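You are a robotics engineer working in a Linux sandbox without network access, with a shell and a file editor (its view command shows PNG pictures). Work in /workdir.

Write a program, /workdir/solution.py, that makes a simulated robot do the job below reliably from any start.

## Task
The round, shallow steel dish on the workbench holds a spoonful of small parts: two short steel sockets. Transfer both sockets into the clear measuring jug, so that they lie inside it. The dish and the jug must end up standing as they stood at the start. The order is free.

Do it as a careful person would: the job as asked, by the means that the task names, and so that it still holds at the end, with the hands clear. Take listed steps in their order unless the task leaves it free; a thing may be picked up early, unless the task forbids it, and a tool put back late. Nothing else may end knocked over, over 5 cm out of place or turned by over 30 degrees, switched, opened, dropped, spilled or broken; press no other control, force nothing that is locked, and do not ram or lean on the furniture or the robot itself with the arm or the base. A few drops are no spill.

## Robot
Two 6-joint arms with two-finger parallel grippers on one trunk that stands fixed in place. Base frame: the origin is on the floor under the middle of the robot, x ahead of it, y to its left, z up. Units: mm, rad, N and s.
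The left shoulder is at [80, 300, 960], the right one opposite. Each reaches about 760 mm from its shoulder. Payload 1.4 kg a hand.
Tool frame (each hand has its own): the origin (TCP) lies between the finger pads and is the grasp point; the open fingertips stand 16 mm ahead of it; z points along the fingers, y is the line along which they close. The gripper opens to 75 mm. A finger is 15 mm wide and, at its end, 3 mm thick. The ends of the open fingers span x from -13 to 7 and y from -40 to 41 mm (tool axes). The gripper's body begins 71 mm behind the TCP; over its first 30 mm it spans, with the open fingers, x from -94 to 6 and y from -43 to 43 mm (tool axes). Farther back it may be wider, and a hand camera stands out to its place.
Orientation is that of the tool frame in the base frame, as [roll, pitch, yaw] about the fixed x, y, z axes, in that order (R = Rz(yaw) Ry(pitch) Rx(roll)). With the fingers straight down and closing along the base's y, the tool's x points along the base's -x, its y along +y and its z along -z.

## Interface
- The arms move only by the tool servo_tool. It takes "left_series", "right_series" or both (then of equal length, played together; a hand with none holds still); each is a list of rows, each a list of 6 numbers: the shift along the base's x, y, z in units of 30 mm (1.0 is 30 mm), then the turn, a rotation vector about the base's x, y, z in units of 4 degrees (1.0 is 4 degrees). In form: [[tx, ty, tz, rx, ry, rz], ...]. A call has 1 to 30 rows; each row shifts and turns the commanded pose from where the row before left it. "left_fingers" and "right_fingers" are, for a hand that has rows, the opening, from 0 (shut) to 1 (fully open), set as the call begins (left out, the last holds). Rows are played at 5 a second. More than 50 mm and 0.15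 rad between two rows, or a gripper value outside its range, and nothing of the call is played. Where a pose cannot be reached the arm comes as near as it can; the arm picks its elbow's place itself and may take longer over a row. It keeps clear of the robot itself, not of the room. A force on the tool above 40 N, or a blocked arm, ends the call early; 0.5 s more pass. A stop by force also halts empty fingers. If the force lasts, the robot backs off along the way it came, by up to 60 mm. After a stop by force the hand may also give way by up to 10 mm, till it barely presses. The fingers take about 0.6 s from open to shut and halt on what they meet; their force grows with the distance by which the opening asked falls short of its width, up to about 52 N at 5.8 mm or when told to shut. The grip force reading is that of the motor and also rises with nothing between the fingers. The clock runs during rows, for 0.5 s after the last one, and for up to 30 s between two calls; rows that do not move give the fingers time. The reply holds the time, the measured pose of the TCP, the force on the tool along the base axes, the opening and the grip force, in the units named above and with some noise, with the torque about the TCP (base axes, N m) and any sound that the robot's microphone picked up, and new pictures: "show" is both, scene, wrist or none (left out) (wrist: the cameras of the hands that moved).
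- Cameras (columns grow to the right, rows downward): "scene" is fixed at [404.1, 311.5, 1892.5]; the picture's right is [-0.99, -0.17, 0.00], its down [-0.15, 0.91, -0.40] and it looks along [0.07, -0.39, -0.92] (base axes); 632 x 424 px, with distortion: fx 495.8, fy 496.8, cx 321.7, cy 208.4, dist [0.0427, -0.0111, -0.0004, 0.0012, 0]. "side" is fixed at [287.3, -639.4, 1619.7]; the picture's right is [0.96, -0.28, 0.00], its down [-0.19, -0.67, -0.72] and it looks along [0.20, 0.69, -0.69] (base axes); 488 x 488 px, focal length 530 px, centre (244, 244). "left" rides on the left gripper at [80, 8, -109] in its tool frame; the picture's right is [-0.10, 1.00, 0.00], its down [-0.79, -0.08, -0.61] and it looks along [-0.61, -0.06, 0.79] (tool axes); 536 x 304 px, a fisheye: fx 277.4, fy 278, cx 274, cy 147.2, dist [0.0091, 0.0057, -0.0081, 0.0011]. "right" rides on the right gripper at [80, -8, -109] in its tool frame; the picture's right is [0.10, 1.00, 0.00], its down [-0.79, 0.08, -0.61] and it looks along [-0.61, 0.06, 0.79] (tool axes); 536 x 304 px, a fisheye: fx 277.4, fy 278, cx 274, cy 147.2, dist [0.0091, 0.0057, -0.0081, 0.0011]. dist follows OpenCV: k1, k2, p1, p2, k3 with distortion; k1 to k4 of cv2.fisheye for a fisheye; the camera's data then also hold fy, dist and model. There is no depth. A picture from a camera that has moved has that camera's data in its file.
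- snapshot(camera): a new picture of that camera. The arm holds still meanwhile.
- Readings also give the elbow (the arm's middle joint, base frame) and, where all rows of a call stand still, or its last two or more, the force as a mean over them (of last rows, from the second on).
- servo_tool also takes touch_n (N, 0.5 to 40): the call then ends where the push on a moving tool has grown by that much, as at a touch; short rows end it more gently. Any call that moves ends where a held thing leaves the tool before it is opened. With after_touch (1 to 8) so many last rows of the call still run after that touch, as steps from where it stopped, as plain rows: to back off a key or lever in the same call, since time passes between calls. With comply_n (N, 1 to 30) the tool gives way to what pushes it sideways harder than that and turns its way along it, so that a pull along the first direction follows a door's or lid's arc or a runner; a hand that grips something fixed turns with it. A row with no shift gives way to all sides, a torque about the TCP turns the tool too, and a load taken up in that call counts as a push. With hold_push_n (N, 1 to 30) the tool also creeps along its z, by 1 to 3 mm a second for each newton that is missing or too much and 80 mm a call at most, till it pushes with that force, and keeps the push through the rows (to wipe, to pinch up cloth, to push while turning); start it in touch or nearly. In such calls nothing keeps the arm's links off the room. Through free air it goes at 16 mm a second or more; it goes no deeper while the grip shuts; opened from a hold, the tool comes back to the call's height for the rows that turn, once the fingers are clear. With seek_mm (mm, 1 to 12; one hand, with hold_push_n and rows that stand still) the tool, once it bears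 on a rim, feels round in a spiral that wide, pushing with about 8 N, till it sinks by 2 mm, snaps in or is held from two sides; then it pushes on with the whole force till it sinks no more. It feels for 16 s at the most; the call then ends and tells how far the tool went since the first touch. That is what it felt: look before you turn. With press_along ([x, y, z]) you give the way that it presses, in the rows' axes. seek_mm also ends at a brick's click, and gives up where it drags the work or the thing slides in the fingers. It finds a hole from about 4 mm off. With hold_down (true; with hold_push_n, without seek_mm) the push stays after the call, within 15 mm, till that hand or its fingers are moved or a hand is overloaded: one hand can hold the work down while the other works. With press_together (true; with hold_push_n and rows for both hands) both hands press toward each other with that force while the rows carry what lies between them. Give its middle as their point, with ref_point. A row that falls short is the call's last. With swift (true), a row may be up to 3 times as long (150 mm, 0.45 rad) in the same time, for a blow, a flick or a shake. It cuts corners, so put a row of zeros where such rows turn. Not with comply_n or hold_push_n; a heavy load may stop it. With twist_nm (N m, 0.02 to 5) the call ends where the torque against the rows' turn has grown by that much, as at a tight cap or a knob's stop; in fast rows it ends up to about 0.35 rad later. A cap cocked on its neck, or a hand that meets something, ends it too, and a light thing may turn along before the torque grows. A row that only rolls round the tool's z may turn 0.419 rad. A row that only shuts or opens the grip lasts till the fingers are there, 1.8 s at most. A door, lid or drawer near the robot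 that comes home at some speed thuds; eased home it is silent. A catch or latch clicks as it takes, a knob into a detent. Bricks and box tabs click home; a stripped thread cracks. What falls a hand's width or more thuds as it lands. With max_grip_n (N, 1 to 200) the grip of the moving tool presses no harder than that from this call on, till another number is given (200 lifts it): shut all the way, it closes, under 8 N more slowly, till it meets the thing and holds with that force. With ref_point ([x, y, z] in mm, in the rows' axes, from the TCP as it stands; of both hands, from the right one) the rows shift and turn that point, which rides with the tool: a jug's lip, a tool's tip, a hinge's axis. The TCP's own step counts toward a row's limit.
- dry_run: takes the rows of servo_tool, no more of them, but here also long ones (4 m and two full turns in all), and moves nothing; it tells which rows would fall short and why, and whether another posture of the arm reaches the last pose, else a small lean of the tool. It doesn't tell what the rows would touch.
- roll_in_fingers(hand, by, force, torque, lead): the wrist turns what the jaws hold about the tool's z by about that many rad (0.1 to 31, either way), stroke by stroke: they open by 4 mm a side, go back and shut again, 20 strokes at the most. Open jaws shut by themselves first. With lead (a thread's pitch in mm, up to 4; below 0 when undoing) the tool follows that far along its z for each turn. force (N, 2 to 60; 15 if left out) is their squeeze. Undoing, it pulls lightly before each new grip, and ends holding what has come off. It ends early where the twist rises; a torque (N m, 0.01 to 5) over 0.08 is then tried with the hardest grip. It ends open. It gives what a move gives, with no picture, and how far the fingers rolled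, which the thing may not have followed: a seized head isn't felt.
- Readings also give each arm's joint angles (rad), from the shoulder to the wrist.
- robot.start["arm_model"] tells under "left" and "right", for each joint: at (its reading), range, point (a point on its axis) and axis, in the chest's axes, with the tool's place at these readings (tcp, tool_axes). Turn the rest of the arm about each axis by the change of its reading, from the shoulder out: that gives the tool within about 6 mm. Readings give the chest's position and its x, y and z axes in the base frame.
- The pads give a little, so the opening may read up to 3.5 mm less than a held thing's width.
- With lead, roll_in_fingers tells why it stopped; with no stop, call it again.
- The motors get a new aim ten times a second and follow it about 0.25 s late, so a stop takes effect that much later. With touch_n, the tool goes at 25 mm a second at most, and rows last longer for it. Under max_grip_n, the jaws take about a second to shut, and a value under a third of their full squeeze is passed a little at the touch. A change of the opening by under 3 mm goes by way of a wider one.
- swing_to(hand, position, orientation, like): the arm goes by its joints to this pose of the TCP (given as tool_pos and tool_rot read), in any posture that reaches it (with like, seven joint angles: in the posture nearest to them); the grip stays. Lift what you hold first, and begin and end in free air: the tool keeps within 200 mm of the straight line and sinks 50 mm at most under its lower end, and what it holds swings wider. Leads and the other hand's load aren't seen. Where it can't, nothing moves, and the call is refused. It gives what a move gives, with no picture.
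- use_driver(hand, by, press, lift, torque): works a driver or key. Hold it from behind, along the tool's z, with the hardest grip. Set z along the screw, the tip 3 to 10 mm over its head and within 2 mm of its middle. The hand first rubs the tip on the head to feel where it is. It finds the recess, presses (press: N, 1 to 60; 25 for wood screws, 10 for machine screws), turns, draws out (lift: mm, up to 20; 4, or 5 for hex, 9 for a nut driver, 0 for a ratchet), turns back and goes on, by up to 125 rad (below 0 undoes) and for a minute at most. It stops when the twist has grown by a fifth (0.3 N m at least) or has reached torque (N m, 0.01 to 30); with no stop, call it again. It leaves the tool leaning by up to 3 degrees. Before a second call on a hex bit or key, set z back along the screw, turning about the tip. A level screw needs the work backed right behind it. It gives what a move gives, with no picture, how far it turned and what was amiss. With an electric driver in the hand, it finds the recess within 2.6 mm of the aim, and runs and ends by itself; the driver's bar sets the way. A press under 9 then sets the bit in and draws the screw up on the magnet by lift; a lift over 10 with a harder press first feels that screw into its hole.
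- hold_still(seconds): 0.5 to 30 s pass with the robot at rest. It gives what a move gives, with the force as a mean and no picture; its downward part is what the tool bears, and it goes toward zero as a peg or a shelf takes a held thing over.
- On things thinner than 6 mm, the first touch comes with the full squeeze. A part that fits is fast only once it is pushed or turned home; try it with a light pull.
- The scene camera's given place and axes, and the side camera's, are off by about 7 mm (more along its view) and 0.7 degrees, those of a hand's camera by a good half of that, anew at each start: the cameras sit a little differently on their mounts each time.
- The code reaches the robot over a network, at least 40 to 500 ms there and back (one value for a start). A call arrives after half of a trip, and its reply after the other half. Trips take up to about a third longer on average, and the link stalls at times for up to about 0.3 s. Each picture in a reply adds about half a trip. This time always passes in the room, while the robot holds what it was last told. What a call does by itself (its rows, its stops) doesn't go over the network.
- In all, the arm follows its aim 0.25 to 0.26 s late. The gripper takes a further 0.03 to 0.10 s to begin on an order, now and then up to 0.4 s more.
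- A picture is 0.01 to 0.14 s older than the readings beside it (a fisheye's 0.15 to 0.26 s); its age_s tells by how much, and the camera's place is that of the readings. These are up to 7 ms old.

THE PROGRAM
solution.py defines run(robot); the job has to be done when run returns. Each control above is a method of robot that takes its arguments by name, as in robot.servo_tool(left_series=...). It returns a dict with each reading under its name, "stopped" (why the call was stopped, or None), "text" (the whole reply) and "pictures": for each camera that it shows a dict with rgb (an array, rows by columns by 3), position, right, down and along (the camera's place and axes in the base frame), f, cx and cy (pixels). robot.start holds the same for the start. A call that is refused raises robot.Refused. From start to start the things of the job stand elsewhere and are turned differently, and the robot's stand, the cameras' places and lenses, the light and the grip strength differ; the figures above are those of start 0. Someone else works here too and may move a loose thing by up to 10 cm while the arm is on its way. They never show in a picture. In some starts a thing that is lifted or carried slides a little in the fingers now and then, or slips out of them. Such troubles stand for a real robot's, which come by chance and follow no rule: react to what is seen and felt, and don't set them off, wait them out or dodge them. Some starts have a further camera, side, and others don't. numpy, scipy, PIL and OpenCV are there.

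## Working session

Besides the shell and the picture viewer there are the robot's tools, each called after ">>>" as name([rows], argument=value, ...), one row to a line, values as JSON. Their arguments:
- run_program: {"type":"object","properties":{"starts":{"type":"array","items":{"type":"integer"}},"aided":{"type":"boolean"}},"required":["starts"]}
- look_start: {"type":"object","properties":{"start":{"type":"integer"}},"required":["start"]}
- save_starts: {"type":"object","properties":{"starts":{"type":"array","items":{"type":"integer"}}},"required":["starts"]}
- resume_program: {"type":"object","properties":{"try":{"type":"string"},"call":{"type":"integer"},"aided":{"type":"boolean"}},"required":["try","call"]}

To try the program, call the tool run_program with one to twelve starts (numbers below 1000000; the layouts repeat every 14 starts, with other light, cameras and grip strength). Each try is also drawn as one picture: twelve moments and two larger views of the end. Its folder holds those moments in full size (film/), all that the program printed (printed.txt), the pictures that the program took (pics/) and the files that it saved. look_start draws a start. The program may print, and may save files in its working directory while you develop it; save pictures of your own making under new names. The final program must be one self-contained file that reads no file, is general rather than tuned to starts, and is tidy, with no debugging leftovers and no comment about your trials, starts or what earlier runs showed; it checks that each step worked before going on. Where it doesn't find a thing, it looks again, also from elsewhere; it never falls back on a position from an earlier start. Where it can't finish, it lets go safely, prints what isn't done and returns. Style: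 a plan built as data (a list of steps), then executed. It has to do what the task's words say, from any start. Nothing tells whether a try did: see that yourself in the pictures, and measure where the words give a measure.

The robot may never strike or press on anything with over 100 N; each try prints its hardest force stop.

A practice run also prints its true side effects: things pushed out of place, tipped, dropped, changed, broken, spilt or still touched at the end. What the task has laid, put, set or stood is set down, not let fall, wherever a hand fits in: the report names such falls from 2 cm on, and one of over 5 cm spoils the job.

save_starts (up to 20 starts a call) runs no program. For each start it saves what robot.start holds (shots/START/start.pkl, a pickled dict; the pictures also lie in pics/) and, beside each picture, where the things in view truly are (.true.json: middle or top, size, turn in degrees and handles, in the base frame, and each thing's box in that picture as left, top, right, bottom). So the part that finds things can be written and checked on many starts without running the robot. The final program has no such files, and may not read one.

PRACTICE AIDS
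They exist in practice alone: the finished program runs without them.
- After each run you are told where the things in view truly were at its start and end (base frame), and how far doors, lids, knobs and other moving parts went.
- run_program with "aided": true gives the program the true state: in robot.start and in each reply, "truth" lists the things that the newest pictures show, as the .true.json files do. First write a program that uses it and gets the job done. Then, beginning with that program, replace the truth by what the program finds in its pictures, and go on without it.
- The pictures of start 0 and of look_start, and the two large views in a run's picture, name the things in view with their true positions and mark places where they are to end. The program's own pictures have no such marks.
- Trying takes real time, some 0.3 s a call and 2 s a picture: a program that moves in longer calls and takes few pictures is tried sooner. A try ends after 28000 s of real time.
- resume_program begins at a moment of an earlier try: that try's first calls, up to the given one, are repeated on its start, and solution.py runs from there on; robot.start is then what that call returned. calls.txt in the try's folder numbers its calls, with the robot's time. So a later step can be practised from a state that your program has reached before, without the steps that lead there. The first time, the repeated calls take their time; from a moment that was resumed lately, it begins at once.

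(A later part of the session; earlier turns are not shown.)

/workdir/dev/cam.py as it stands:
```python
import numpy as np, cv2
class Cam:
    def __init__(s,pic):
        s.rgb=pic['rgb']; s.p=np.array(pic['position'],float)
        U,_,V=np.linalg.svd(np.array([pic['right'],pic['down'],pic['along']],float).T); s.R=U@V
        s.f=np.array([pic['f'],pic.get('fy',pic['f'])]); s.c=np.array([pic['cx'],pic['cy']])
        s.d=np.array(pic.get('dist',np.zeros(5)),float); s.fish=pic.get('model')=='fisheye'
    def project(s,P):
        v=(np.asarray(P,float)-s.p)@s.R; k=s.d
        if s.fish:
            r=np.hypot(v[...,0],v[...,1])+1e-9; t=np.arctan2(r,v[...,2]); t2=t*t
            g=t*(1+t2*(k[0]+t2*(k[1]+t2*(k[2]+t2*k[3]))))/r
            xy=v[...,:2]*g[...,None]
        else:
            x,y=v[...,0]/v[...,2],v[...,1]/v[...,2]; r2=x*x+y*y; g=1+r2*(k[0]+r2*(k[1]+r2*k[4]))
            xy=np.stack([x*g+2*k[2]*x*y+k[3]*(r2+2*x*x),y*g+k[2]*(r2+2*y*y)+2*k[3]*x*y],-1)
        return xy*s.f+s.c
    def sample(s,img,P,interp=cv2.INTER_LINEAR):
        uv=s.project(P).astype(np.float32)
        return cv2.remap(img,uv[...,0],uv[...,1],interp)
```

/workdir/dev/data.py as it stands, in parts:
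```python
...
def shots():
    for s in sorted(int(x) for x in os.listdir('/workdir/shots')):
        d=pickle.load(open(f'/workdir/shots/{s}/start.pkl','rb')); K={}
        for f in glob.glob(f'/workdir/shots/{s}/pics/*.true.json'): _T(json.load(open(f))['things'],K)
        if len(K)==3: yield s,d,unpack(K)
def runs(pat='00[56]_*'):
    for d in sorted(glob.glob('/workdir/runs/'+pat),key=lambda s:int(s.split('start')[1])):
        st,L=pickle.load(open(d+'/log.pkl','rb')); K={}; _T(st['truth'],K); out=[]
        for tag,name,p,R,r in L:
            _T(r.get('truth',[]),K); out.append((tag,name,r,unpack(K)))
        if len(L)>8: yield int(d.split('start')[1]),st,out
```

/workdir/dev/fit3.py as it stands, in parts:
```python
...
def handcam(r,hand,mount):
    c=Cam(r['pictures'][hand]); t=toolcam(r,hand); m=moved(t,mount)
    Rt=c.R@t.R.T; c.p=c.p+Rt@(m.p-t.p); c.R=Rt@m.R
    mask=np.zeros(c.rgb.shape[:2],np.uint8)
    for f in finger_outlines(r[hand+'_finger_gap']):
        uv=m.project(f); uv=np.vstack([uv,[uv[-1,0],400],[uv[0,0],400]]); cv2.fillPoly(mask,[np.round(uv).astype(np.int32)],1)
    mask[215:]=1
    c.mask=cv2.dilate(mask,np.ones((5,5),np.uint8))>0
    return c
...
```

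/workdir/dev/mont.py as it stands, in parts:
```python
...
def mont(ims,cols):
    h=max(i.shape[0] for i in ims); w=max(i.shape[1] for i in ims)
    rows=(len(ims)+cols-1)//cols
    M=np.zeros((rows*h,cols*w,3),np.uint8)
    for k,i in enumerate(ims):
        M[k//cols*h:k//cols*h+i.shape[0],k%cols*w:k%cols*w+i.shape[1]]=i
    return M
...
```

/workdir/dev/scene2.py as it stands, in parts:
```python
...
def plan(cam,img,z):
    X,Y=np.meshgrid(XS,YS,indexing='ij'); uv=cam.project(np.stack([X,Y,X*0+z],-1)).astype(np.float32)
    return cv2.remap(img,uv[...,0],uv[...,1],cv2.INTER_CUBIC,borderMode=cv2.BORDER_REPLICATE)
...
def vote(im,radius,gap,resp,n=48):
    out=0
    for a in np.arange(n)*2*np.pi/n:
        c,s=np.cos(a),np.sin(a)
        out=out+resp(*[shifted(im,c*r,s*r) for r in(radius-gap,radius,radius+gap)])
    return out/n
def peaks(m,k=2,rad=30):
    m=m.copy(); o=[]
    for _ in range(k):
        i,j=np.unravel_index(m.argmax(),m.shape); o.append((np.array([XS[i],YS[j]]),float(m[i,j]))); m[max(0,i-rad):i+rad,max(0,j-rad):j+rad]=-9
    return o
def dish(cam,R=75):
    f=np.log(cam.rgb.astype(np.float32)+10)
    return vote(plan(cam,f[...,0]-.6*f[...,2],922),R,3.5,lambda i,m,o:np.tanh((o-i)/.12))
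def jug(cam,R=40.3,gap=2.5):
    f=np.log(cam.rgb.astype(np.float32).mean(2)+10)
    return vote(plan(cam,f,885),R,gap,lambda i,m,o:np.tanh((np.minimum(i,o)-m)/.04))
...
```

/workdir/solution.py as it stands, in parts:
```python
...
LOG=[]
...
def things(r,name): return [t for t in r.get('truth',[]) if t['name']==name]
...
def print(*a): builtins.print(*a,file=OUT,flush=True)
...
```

View /workdir/dev/c.png

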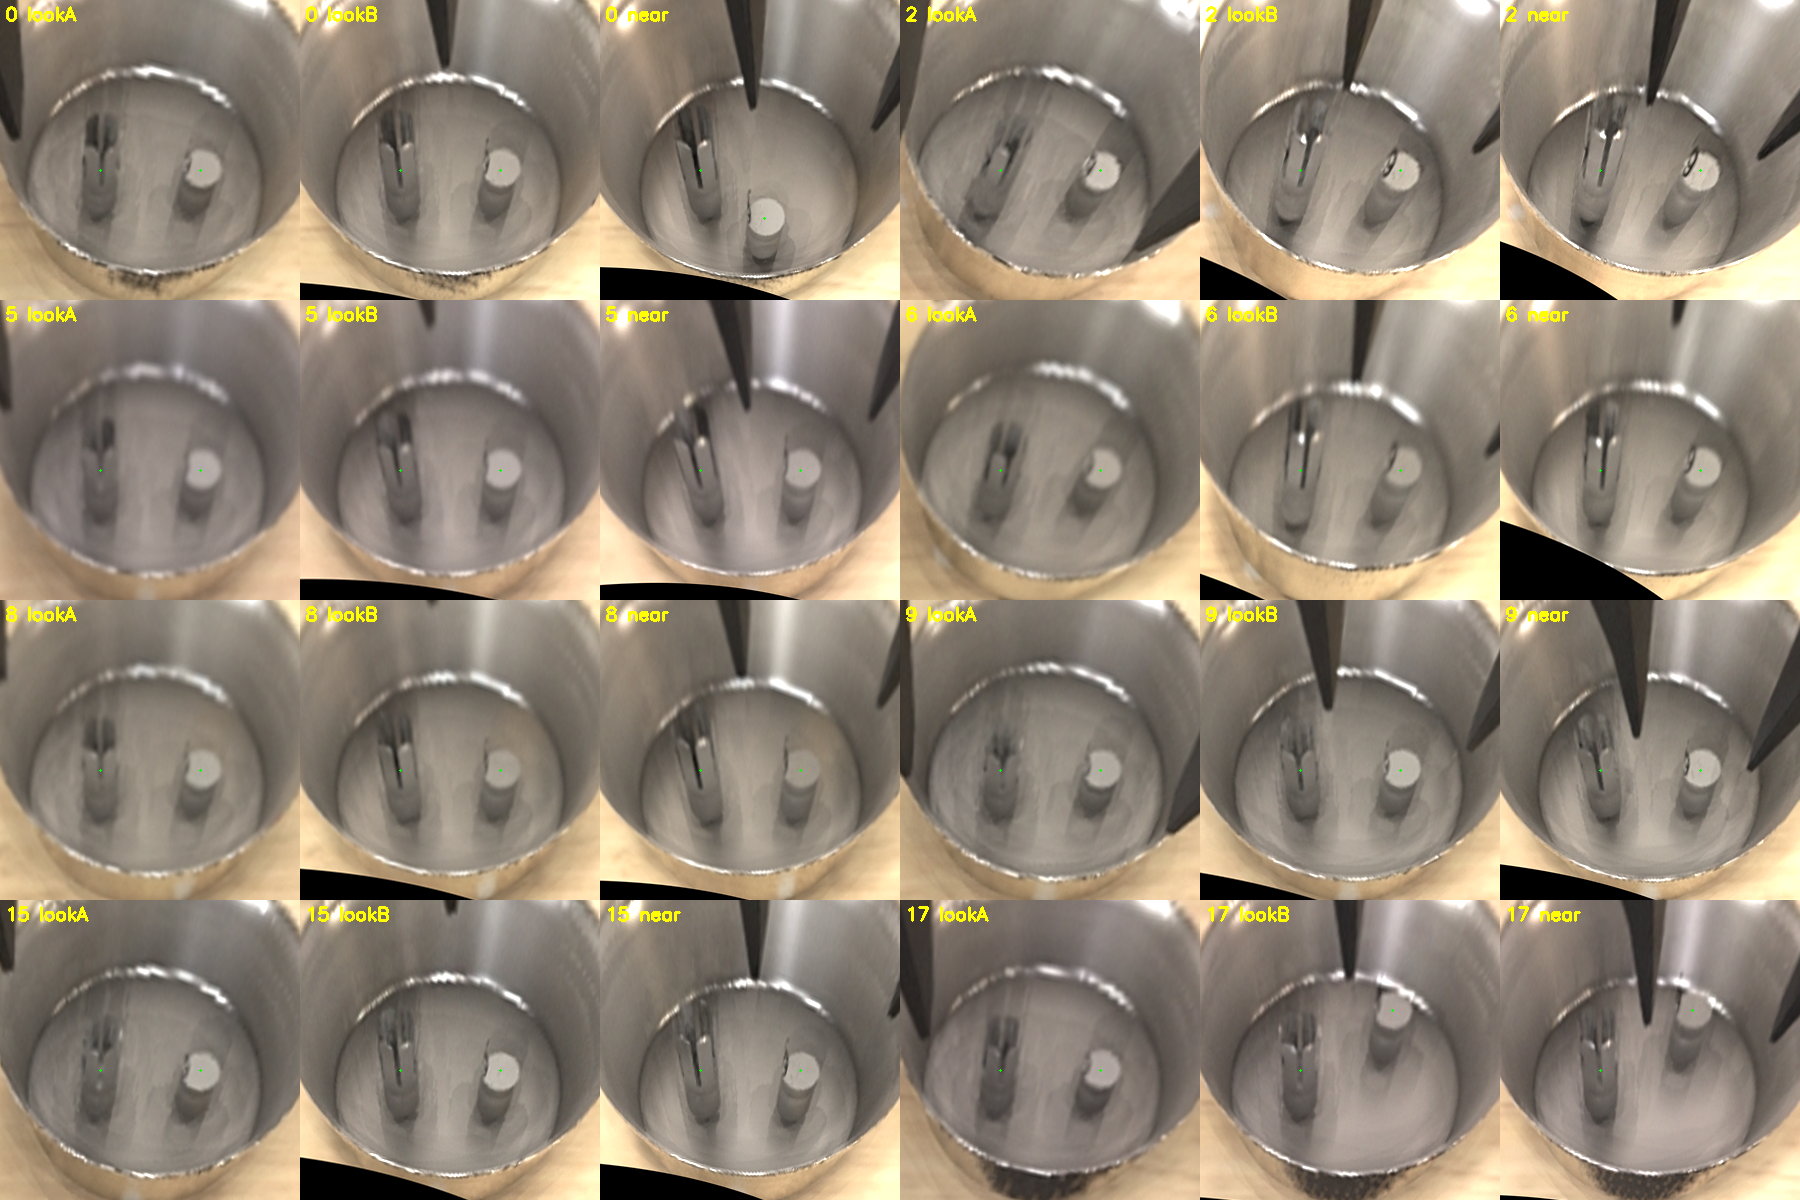

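```bash
cd /workdir/dev; cat > v3.py <<'E'
from fit3 import *
ims=[]
for s,st,L in runs():
    if s not in eval(sys.argv[1]): continue
    for want,k in (('prejug',1),('jug',1),('lower',1),('back',1)):
        ll=[l for l in L if l[0]==want]
        r=ll[min(k,len(ll)-1)][2]
        i=r['pictures']['left']['rgb'][...,::-1].copy()
        cv2.putText(i,f'{s} {want}',(5,20),0,0.7,(0,255,255),2); ims.append(i[:230,40:500])
cv2.imwrite('c.png',mont(ims,4))
E
python v3.py "[2,6,8,9,15]" && echo ok
```

```text
ok
```

View /workdir/dev/c.png

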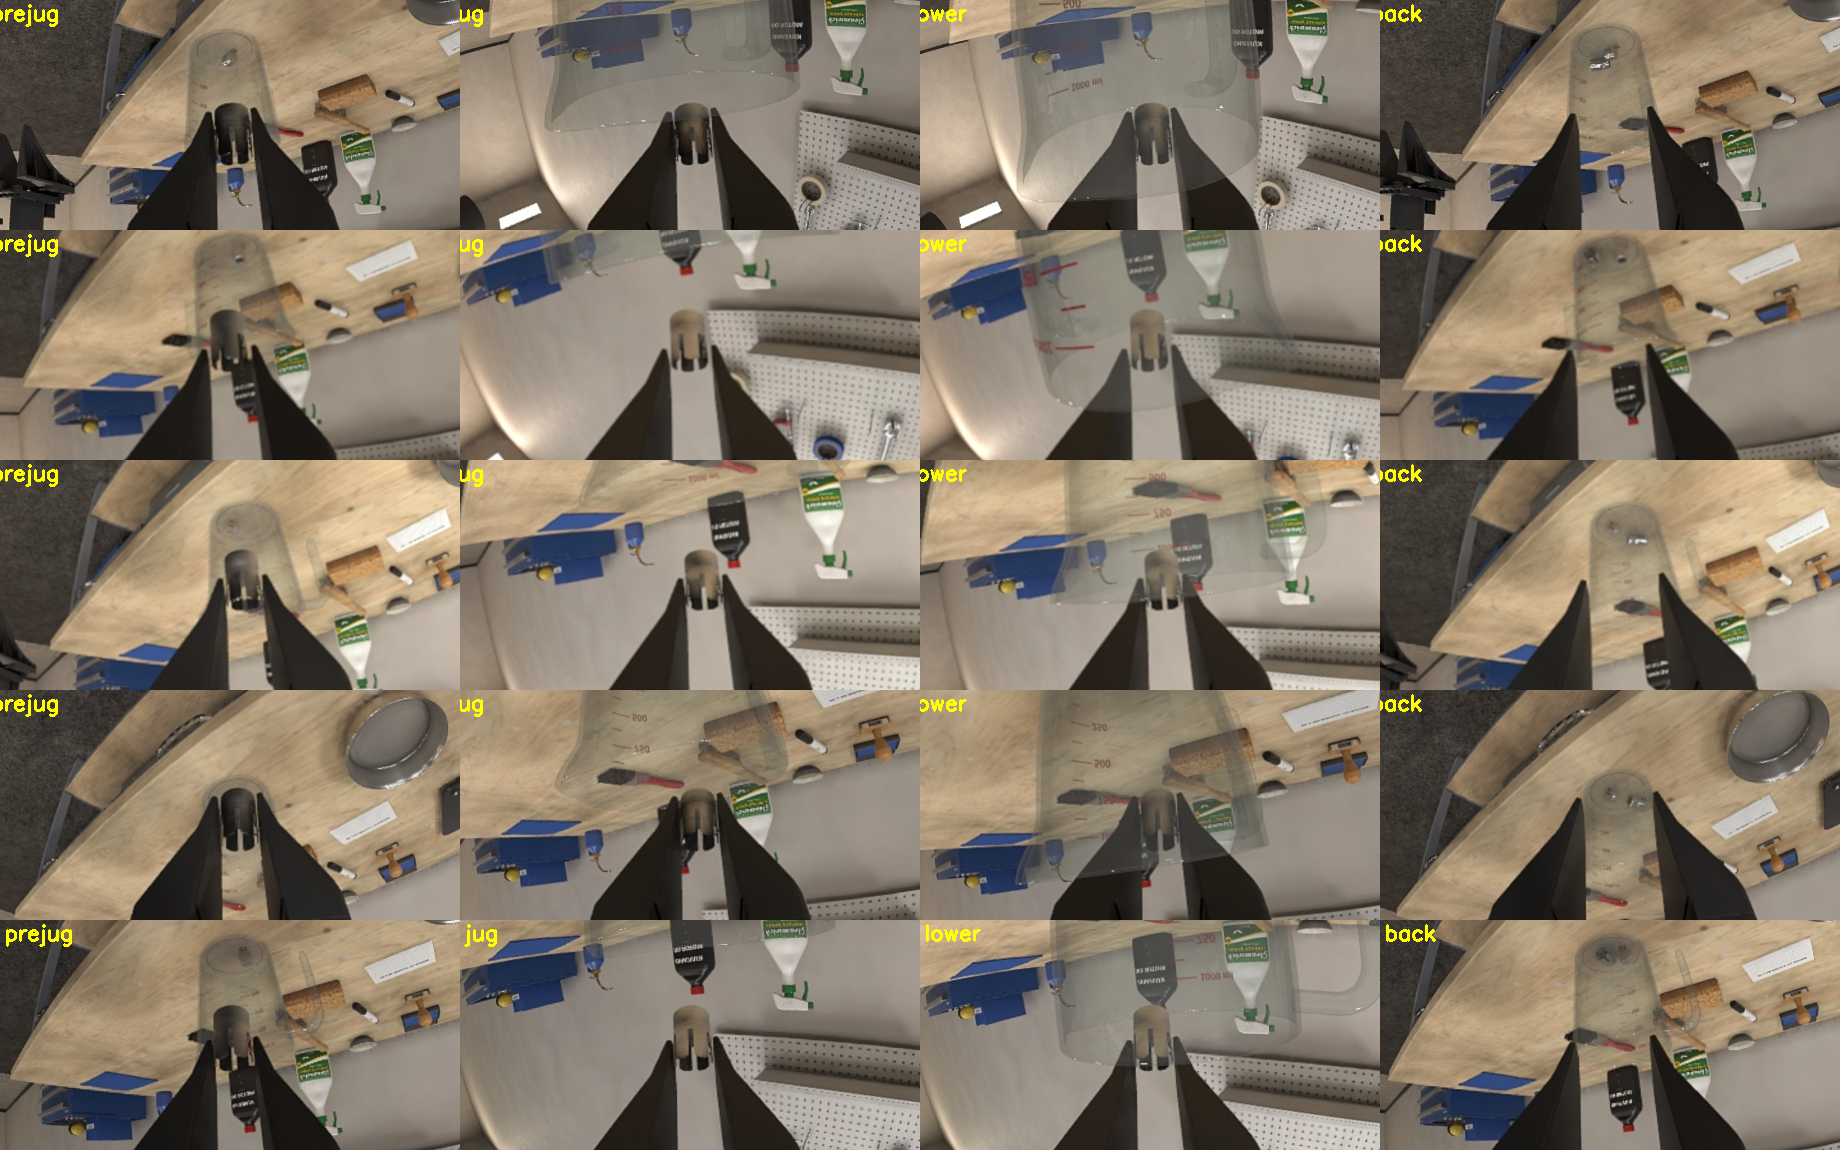

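```bash
cd /workdir/dev; cat > v4.py <<'E'
from fit3 import *
import scene2
ims=[]; sc=1.5
def crop(c,cen,z,h=75):
    X,Y=np.meshgrid(np.arange(h,-h,-1/sc),np.arange(h,-h,-1/sc),indexing='ij')
    return c.sample(c.rgb,np.stack([X+cen[0],Y+cen[1],X*0+z],-1),cv2.INTER_CUBIC)[...,::-1].copy()
for s,st,L in runs():
    if s not in eval(sys.argv[1]): continue
    P=[l for l in L if 'scene' in l[2].get('pictures',{})]
    c=Cam(P[0][2]['pictures']['scene']); d=scene2.peaks(scene2.dish(c))[0][0]; j=scene2.peaks(scene2.jug(c))[0][0]
    def g(tag,k): return Cam([l for l in P if l[0]==tag][k][2]['pictures']['scene'])
    row=[crop(c,d,908),crop(g('back',0),d,908),crop(c,j,890),crop(g('lift',0),j,890),crop(g('jug',0),j,890),crop(g('back',0),j,890),crop(g('lift',-1),j,890),crop(g('park',-1),j,890)]
    cv2.putText(row[0],f'{s}',(5,20),0,0.7,(0,255,255),2); ims+=row
cv2.imwrite('c.png',mont(ims,8))
E
python v4.py "[2,6,8,9,15,17]" && echo ok
```

```text
ok
```

View /workdir/dev/c.png

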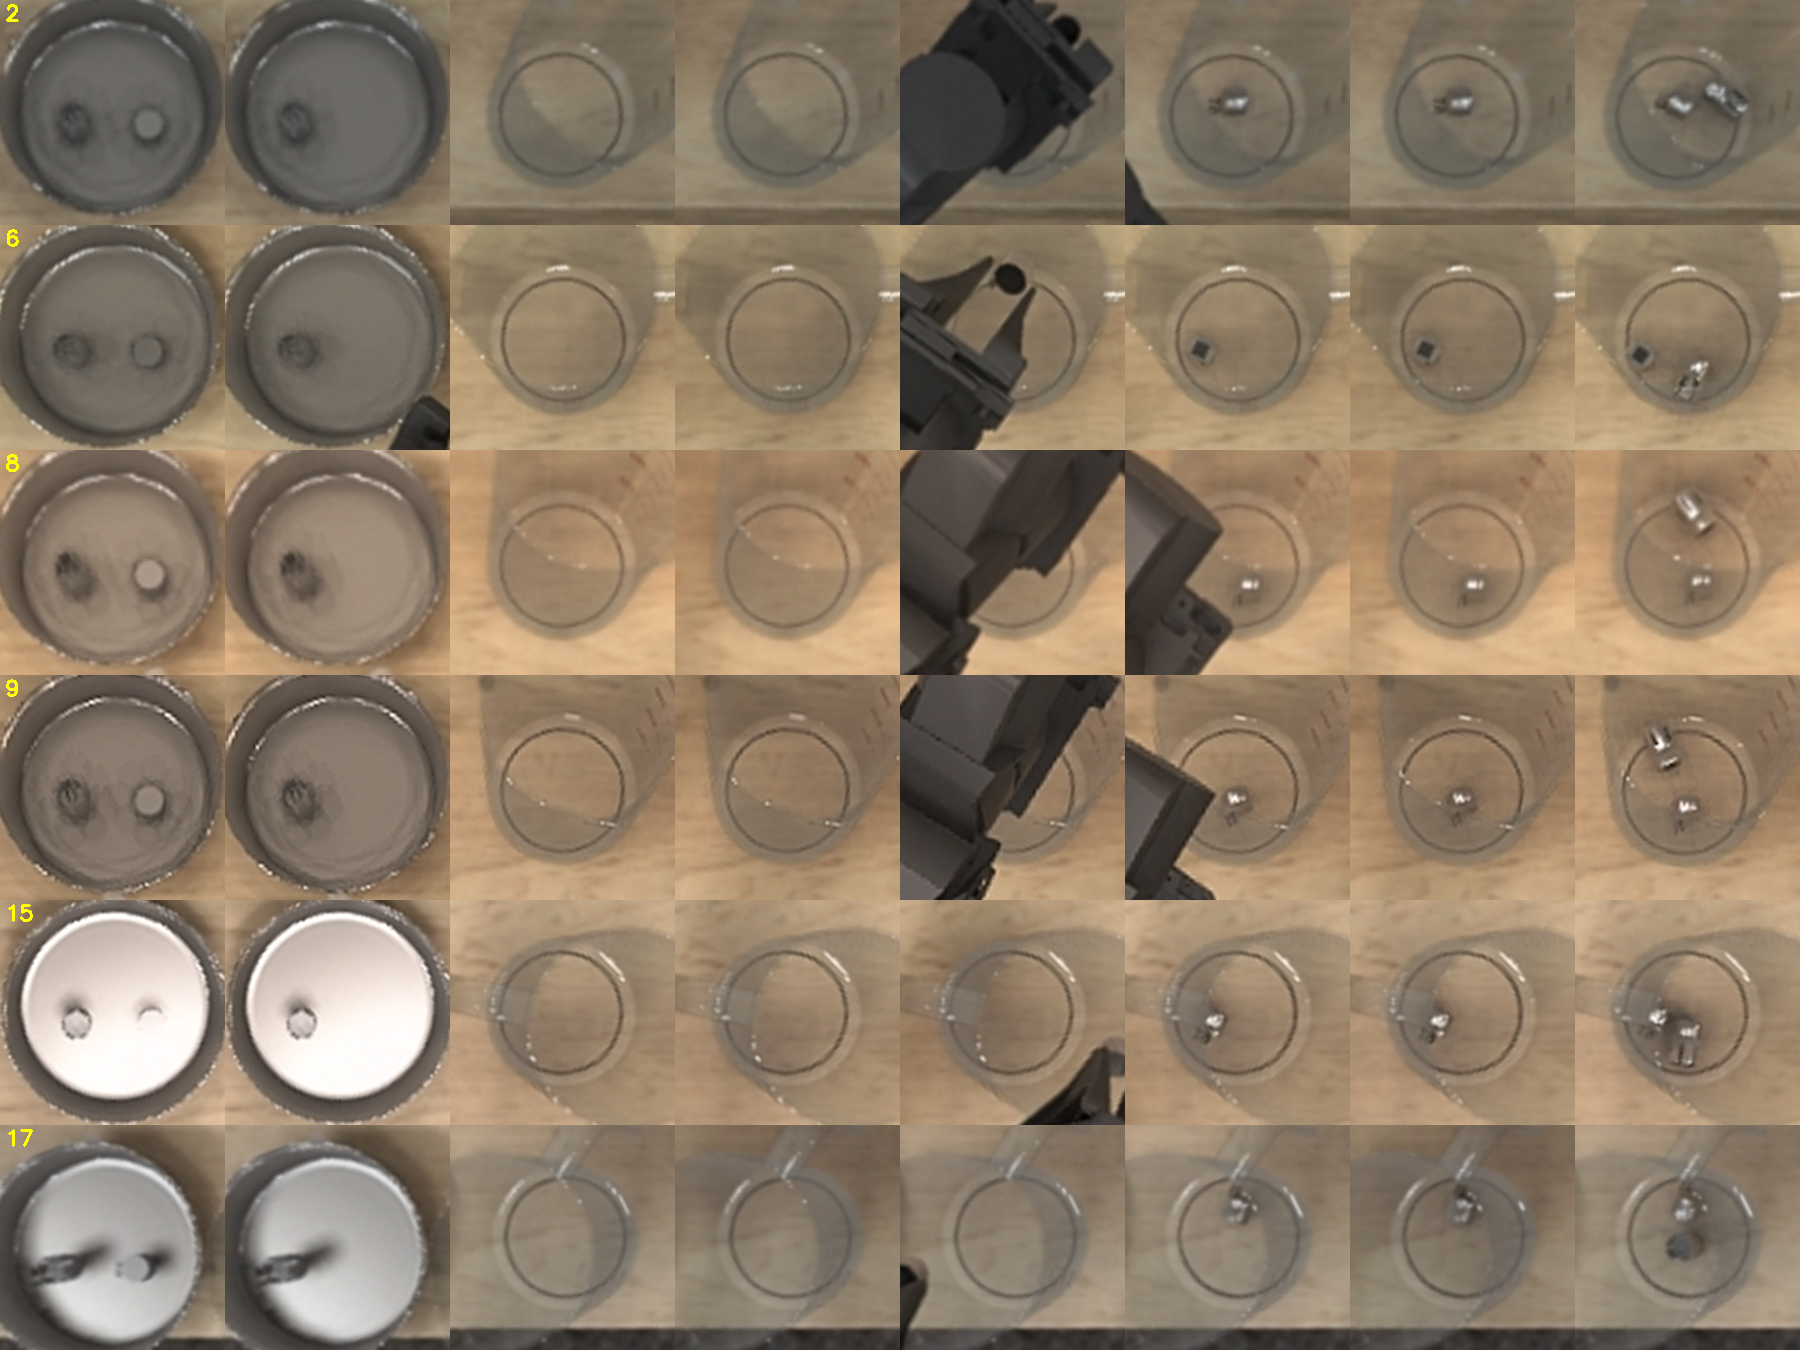

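```bash
cd /workdir/dev; nproc; cat > s3.py <<'E'
from scene2 import *
from multiprocessing import Pool
cv2.setNumThreads(1)
def variants(c):
    f=np.log(c.rgb.astype(np.float32)+10)
    out={}
    ch=plan(c,f[...,0]-f[...,2],922); mx=plan(c,f[...,0]-.6*f[...,2],922); m8=plan(c,f[...,0]-.8*f[...,2],922)
    a=vote(mx,75,3.5,lambda i,m,o:np.tanh((o-i)/.12)); b=vote(ch,75,3.5,lambda i,m,o:np.tanh((o-i)/.08))
    out['mix']=a; out['chroma']=b; out['sum']=(a+b)/2
    out['m8']=vote(m8,75,3.5,lambda i,m,o:np.tanh((o-i)/.12))
    out['m8pos']=vote(m8,75,3.5,lambda i,m,o:np.clip((o-i)/.2,0,1))
    out['mixpos']=vote(mx,75,3.5,lambda i,m,o:np.clip((o-i)/.25,0,1))
    return out
def one(a):
    s,p,T=a; c=Cam(p); j=peaks(jug(c))[0][0]-T['jug'][:2]; o={}
    for k,v in variants(c).items():
        d=peaks(v); o[k]=[s,*(j-(d[0][0]-T['dish'][:2])),d[0][1],d[1][1]]
    return o
if __name__=='__main__':
    D=[(s,d['pictures']['scene'],T) for s,d,T in shots()]
    R=Pool(4).map(one,D); np.set_printoptions(precision=2)
    for k in R[0]:
        r=np.array([o[k] for o in R]); e=np.hypot(r[:,1],r[:,2]); w=np.argsort(-e)[:5]
        print(k,'mean',r[:,1:3].mean(0),'worst',[(int(r[i,0]),round(float(e[i]),1)) for i in w],'min score',r[:,3].min().round(2),'max 2nd',r[:,4].max().round(2),'min margin',(r[:,3]-r[:,4]).min().round(2))
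E
time python s3.py
```

```text
2
mix mean [-0.84  0.92] worst [(17, 17.1), (70, 16.1), (28, 12.6), (21, 9.2), (30, 8.0)] min score 0.52 max 2nd 0.49 min margin 0.17
chroma mean [-4.54  5.3 ] worst [(25, 511.3), (49, 8.7), (7, 8.6), (64, 7.2), (21, 7.0)] min score 0.39 max 2nd 0.46 min margin 0.05
sum mean [-0.91  0.45] worst [(7, 8.3), (49, 7.9), (30, 7.3), (77, 7.2), (21, 7.0)] min score 0.42 max 2nd 0.45 min margin 0.09
m8 mean [-1.1   0.25] worst [(49, 7.9), (77, 7.3), (7, 7.3), (21, 6.5), (64, 6.3)] min score 0.41 max 2nd 0.45 min margin 0.1
m8pos mean [-0.96  0.28] worst [(49, 7.3), (7, 7.3), (64, 7.0), (77, 6.3), (14, 6.3)] min score 0.38 max 2nd 0.47 min margin 0.1
mixpos mean [-0.5   0.59] worst [(28, 8.9), (30, 8.0), (49, 7.3), (7, 7.1), (21, 7.0)] min score 0.34 max 2nd 0.5 min margin 0.02
real	4m13.915s
user	7m59.618s
sys	0m14.242s
```

```bash
mkdir -p /workdir/src; cd /workdir/src; cat > a_head.py <<'E'
"""Transfer the two sockets from the steel dish into the measuring jug.

The scene camera finds the dish and the jug by their circles. The hand camera
is placed against the fingers and the dish's rim, which tells where the hand
truly is, and then finds the sockets. Each socket is gripped, carried over the
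bench, lowered into the jug's mouth and let go.

Lengths are in mm and angles in rad, in the base frame.
"""
import copy
from collections import namedtuple

import cv2
import numpy as np
from scipy.optimize import least_squares
from scipy.spatial.transform import Rotation

UP = np.array([0.0, 0.0, 1.0])

# The things' shapes. A wall is given as (radius, height) of its foot and rim.
BENCH_Z = 880.0
DISH_FLOOR_R, DISH_FLOOR_Z, DISH_RIM_R, DISH_RIM_Z = 61.0, 894.0, 75.0, 922.0
JUG_RING_R, JUG_RING_Z, JUG_RIM_R, JUG_RIM_Z = 40.3, 885.0, 60.0, 1025.0
SOCKET_R, SOCKET_H = 10.7, 28.0

# A finger's outline: tool x, thickness outward from its inner face, tool z.
FINGER = np.array([(6, 24.1, -50), (6, 7.7, -10.2), (6, 2.6, 17),
                   (-8, 1.4, 17), (-19.4, 1.4, 5), (-38.3, 1.4, -25)])
FULL_OPENING = 75.0


class Trouble(Exception):
    """A step did not work."""


E
cat > b_motion.py <<'E'
# ---------------------------------------------------------------- motion

def turn(vector):
    return Rotation.from_rotvec(vector).as_matrix()


def turn_between(start, end):
    return Rotation.from_matrix(end @ start.T).as_rotvec()


def nearest_rotation(matrix):
    left, _, right = np.linalg.svd(matrix)
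    return left @ right


def level(heading):
    return np.array([np.cos(heading), np.sin(heading), 0.0])


def at_height(point, z):
    return np.array([point[0], point[1], z], float)


def apart(a, b):
    """Level distance between points."""
    return np.linalg.norm(np.asarray(a)[..., :2] - np.asarray(b)[..., :2], axis=-1)


def leaning(heading, lean):
    """Tool axes: fingers leaning from straight down toward a heading, closing level."""
    ahead = level(heading)
    side = np.cross(UP, ahead)
    along = np.sin(lean) * ahead - np.cos(lean) * UP
    return np.column_stack([np.cross(side, along), side, along])


class Arm:
    """Kinematics of one arm, from the model that the robot gives."""

    JOINTS = [0, 1, 3, 4, 5, 6]
    LEVER = 200.0  # mm that weigh as much as one rad

    def __init__(self, start, name):
        model = start["arm_model"][name]
        chest = np.array(start["chest position"])
        self.rest, self.range, points, axes = (
            np.array(model[key])[self.JOINTS] for key in ("at", "range", "point", "axis"))
        self.points = points + chest
        self.axes = axes / np.linalg.norm(axes, axis=1, keepdims=True)
        self.tcp = np.array(model["tcp"]) + chest
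        self.tool = nearest_rotation(np.array(model["tool_axes"]).T)

    def forward(self, angles):
        """The TCP, the tool's axes and the Jacobian at these joint angles."""
        rot, shift, points, axes = np.eye(3), np.zeros(3), [], []
        joints = turn(self.axes * (angles - self.rest)[:, None])
        for point, axis, joint in zip(self.points, self.axes, joints):
            points.append(rot @ point + shift)
            axes.append(rot @ axis)
            shift = shift + rot @ (point - joint @ point)
            rot = rot @ joint
        tcp = rot @ self.tcp + shift
        jacobian = np.vstack([np.cross(axes, tcp - points).T, self.LEVER * np.transpose(axes)])
        return tcp, rot @ self.tool, jacobian

    def inverse(self, tcp, tool, angles, margin):
        """Joint angles that come nearest to a pose, and how far they fall short."""
        for _ in range(40):
            now, axes, jacobian = self.forward(angles)
            error = np.r_[tcp - now, self.LEVER * turn_between(axes, tool)]
            if np.linalg.norm(error) < 0.05:
                break
            step = jacobian.T @ np.linalg.solve(jacobian @ jacobian.T + 25 * np.eye(6), error)
            step *= min(1.0, 0.4 / np.abs(step).max())
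            angles = np.clip(angles + step, self.range[:, 0] + margin, self.range[:, 1] - margin)
        return angles, np.linalg.norm(error)

    def heading(self, point):
        """The direction from the shoulder to a point."""
        x, y = point[:2] - self.points[0, :2]
        return np.arctan2(y, x)

    def steepest(self, tcp, heading, least, most=1.6):
        """The least lean at which the arm reaches a point with room to spare, or None."""
        swing = self.heading(tcp) * self.axes[0, 2]
        seed = np.array([swing, 0.8, 0.8, 0.8, np.pi / 2, 0.0])
        for lean in np.arange(least, most, 0.035):
            angles, short = self.inverse(tcp, leaning(heading, lean), seed, 0.06)
            if short < 0.5 and angles[2] > 0.42:
                return lean
        return None


class Hand:
    """Moves one hand, in the frame in which the cameras place the things."""

    def __init__(self, robot, name):
        self.robot, self.name = robot, name
        self.arm = Arm(robot.start, name)
        self.reply = robot.start
        self.aim = self.read_pose()
        self.drift = np.zeros(3)  # where the TCP is seen, less where it is read
        self.twist = np.eye(3)    # the same for the tool's axes
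        self.mount = None         # how its camera truly sits

    def read(self, key):
        return self.reply[f"{self.name}_{key}"]

    def read_pose(self):
        return np.array(self.read("tool_pos")), Rotation.from_euler("xyz", self.read("tool_rot")).as_matrix()

    @property
    def place(self):
        return self.read_pose()[0] + self.drift

    def play(self, poses, opening=None, still=2, **options):
        """Command poses one row each; tell whether all of them were played."""
        rows = []
        for tcp, tool in poses:
            rows.append([*(tcp - self.aim[0]) / 30, *np.degrees(turn_between(self.aim[1], tool)) / 4])
            self.aim = tcp, tool
        options[f"{self.name}_series"] = rows + [[0.0] * 6] * still
        if opening is not None:
            options[f"{self.name}_fingers"] = opening / FULL_OPENING
        self.reply = self.robot.servo_tool(**options)
        whole = not self.reply["stopped"] and not any("out of reach" in key for key in self.reply)
        if not whole:
            self.aim = self.read_pose()
        return whole

    def move(self, place, tool=None, pace=25.0, **options):
        """Go to a pose with all joints turning evenly, about pace mm a row."""
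        tcp = place - self.drift
        tool = self.aim[1] if tool is None else tool
        measured = np.array(self.read("joint angles"))[Arm.JOINTS]
        first, _ = self.arm.inverse(*self.aim, measured, 0.02)
        last, _ = self.arm.inverse(tcp, tool, first, 0.03)
        rows = max(np.linalg.norm(tcp - self.aim[0]) / pace,
                   np.linalg.norm(turn_between(self.aim[1], tool)) / 0.08)
        shares = np.linspace(0, 1, min(int(rows) + 2, 28))[1:]
        return self.play([self.arm.forward(first + share * (last - first))[:2] for share in shares], **options)

    def reach(self, place, least, **options):
        """Go to a point with the fingers as steep as the arm allows, leaning away from the shoulder."""
        heading = self.arm.heading(place)
        lean = self.arm.steepest(place - self.drift, heading, least)
        if lean is None:
            raise Trouble("a place is out of the arm's reach")
        return self.move(place, leaning(heading, lean), **options)

    def nudge(self, place, **options):
        """Go on to a point near by, allowing for how far the arm trails its command."""
        return self.move(self.aim[0] + self.drift + place - self.place, **options)

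    def grip(self, opening):
        self.play([], opening, still=5)


E
cat > ../dev/collect.py <<'E'
import pickle,builtins
np.set_printoptions(precision=1,suppress=True,linewidth=160)
OUT=open('trace.txt','w')
def print(*a): builtins.print(*a,file=OUT,flush=True)
K={}; LOG=[]
def note(H,tag):
    r=H.reply
    for n in('socket','measuring jug','steel parts dish'):
        t=[t for t in r.get('truth',[]) if t['name']==n]
        if t and (n!='socket' or len(t)==2): K[n]=t
    LOG.append((tag,H.name,None,None,r))
    print(tag,r['clock'],H.place,'trail',H.read_pose()[0]-H.aim[0],'F',H.read('ft_force'),'gap',H.read('finger_gap'),r['stopped'],r.get('heard'),[(t['centre'],t.get('tilt')) for t in K.get('socket',[])])
def socks(): return [np.array(t['centre'],float) for t in K['socket']]
def park(H,**kw):
    s=1 if H.name=='left' else -1
    H.move(np.array([275,s*450,990.]),leaning(s*.6,.1),**kw)
def visit(H,k,shut):
    for again in range(2):
        s=socks()[k]; h=H.arm.heading(s); u=level(h)
        g=at_height(s-4*u,918 if apart(s,K['steel parts dish'][0]['centre'])<70 else 904)
        lean=H.arm.steepest(g+15*UP,h,.49,.85)
        if lean is None: return False
        H.move(g-35*u+55*UP,leaning(h,lean),opening=50,show='both' if again else 'wrist'); note(H,'lookB')
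        H.move(g-12*u+32*UP,pace=12,show='wrist'); note(H,'near')
        if np.linalg.norm(socks()[k]-s)<3: break
    if shut:
        H.nudge(g,pace=8); note(H,'at'); H.grip(0); note(H,'shut')
    H.move(g+60*UP-10*u,pace=15); note(H,'lift')
    return shut and H.read('finger_gap')>12
def lookA(H):
    d=np.array(K['steel parts dish'][0]['centre']); u=level(H.arm.heading(d))
    H.reach(at_height(d-95*u,1000),.35,opening=75,show='both'); note(H,'lookA')
def run(robot):
  try:
    L,R=Hand(robot,'left'),Hand(robot,'right'); note(L,'start')
    rng=np.random.default_rng(int(abs(robot.start['pictures']['scene']['position'][0])*10))
    for H in(R,L): H.move(H.place+[-20,0,70]); park(H,**({'show':'scene'} if H is L else {}))
    note(L,'park'); d=np.array(K['steel parts dish'][0]['centre'])
    for it in range(4):
        lookA(L); k=it%2
        if apart(socks()[k],d)>70: continue
        if not visit(L,k,True): continue
        for _ in range(50):
            p=d+level(rng.uniform(0,6.3))*rng.uniform(15,42)
            if apart(p,socks()[1-k])>34: break
        h=L.arm.heading(p); u=level(h)
        if it==3:
            j=np.array(K['measuring jug'][0]['centre']); w=(j-d)*[1,1,0]; p=d+w*rng.uniform(.45,.6)+[rng.uniform(-20,20),0,0]
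            L.reach(at_height(L.place,1060),.6); L.reach(at_height(p,1060),.6); L.grip(40); note(L,'drop')
        elif it==0:
            L.move(at_height(p,965)); L.nudge(at_height(p,923),pace=8); L.grip(34); L.move(at_height(p,985))
        else:
            lean=L.arm.steepest(at_height(p,975),h,1.0)
            L.move(at_height(p,990)); L.move(at_height(p,985),leaning(h,lean)@turn([0,0,rng.uniform(-.5,.5)])); L.grip(45); note(L,'drop')
    lookA(L); park(L,show='scene'); note(L,'park')
    for k in range(2):
        s=socks()[k]
        if s[2]<870 or apart(s,K['measuring jug'][0]['centre'])<100: continue
        H=L if s[1]>-20 else R; u=level(H.arm.heading(s))
        H.reach(at_height(s-150*u,1020),.35,opening=75,show='wrist'); note(H,'lookA')
        visit(H,k,False); H.reach(at_height(s-150*u,1020),.35); park(H)
  finally:
    pickle.dump((robot.start,LOG),open('log.pkl','wb'))
E
cat a_head.py b_motion.py ../dev/collect.py > ../solution.py; cd ../dev; python - <<'E'
import sys,pickle,time; sys.path.insert(0,'..')
exec(open('../src/a_head.py').read()+open('../src/b_motion.py').read())
st=pickle.load(open('../shots/0/start.pkl','rb'))
for n in('left','right'):
    A=Arm(st,n); print(A.axes[0],A.points[0],A.range.T)
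    for p in([600,100,918.],[680,-250,1085.],[600,-100,918.]):
        t=time.time(); p=np.array(p); print(n,p,A.steepest(p,A.heading(p),.49),time.time()-t)
print(leaning(0,0))
E
```

```text
[ 0.  0. -1.] [ 59.8 300.  919. ] [[-2.58309 -1.53589  0.03491 -1.53589  0.03491 -2.05949]
 [ 3.01942  2.05949  3.05433  1.53589  3.10669  2.05949]]
left [600. 100. 918.] 0.525 0.033765554428100586
left [ 680. -250. 1085.] None 0.9194254875183105
left [ 600. -100.  918.] 0.9100000000000004 0.343425989151001
[0. 0. 1.] [  59.8 -300.   919. ] [[-2.58309 -1.53589  0.03491 -1.53589  0.03491 -2.05949]
 [ 3.01942  2.05949  3.05433  1.53589  3.10669  2.05949]]
right [600. 100. 918.] 0.9100000000000004 0.34689855575561523
right [ 680. -250. 1085.] 1.0150000000000006 0.43608808517456055
right [ 600. -100.  918.] 0.525 0.03289341926574707
[[-1.  0.  0.]
 [ 0.  1.  0.]
 [ 0.  0. -1.]]
```

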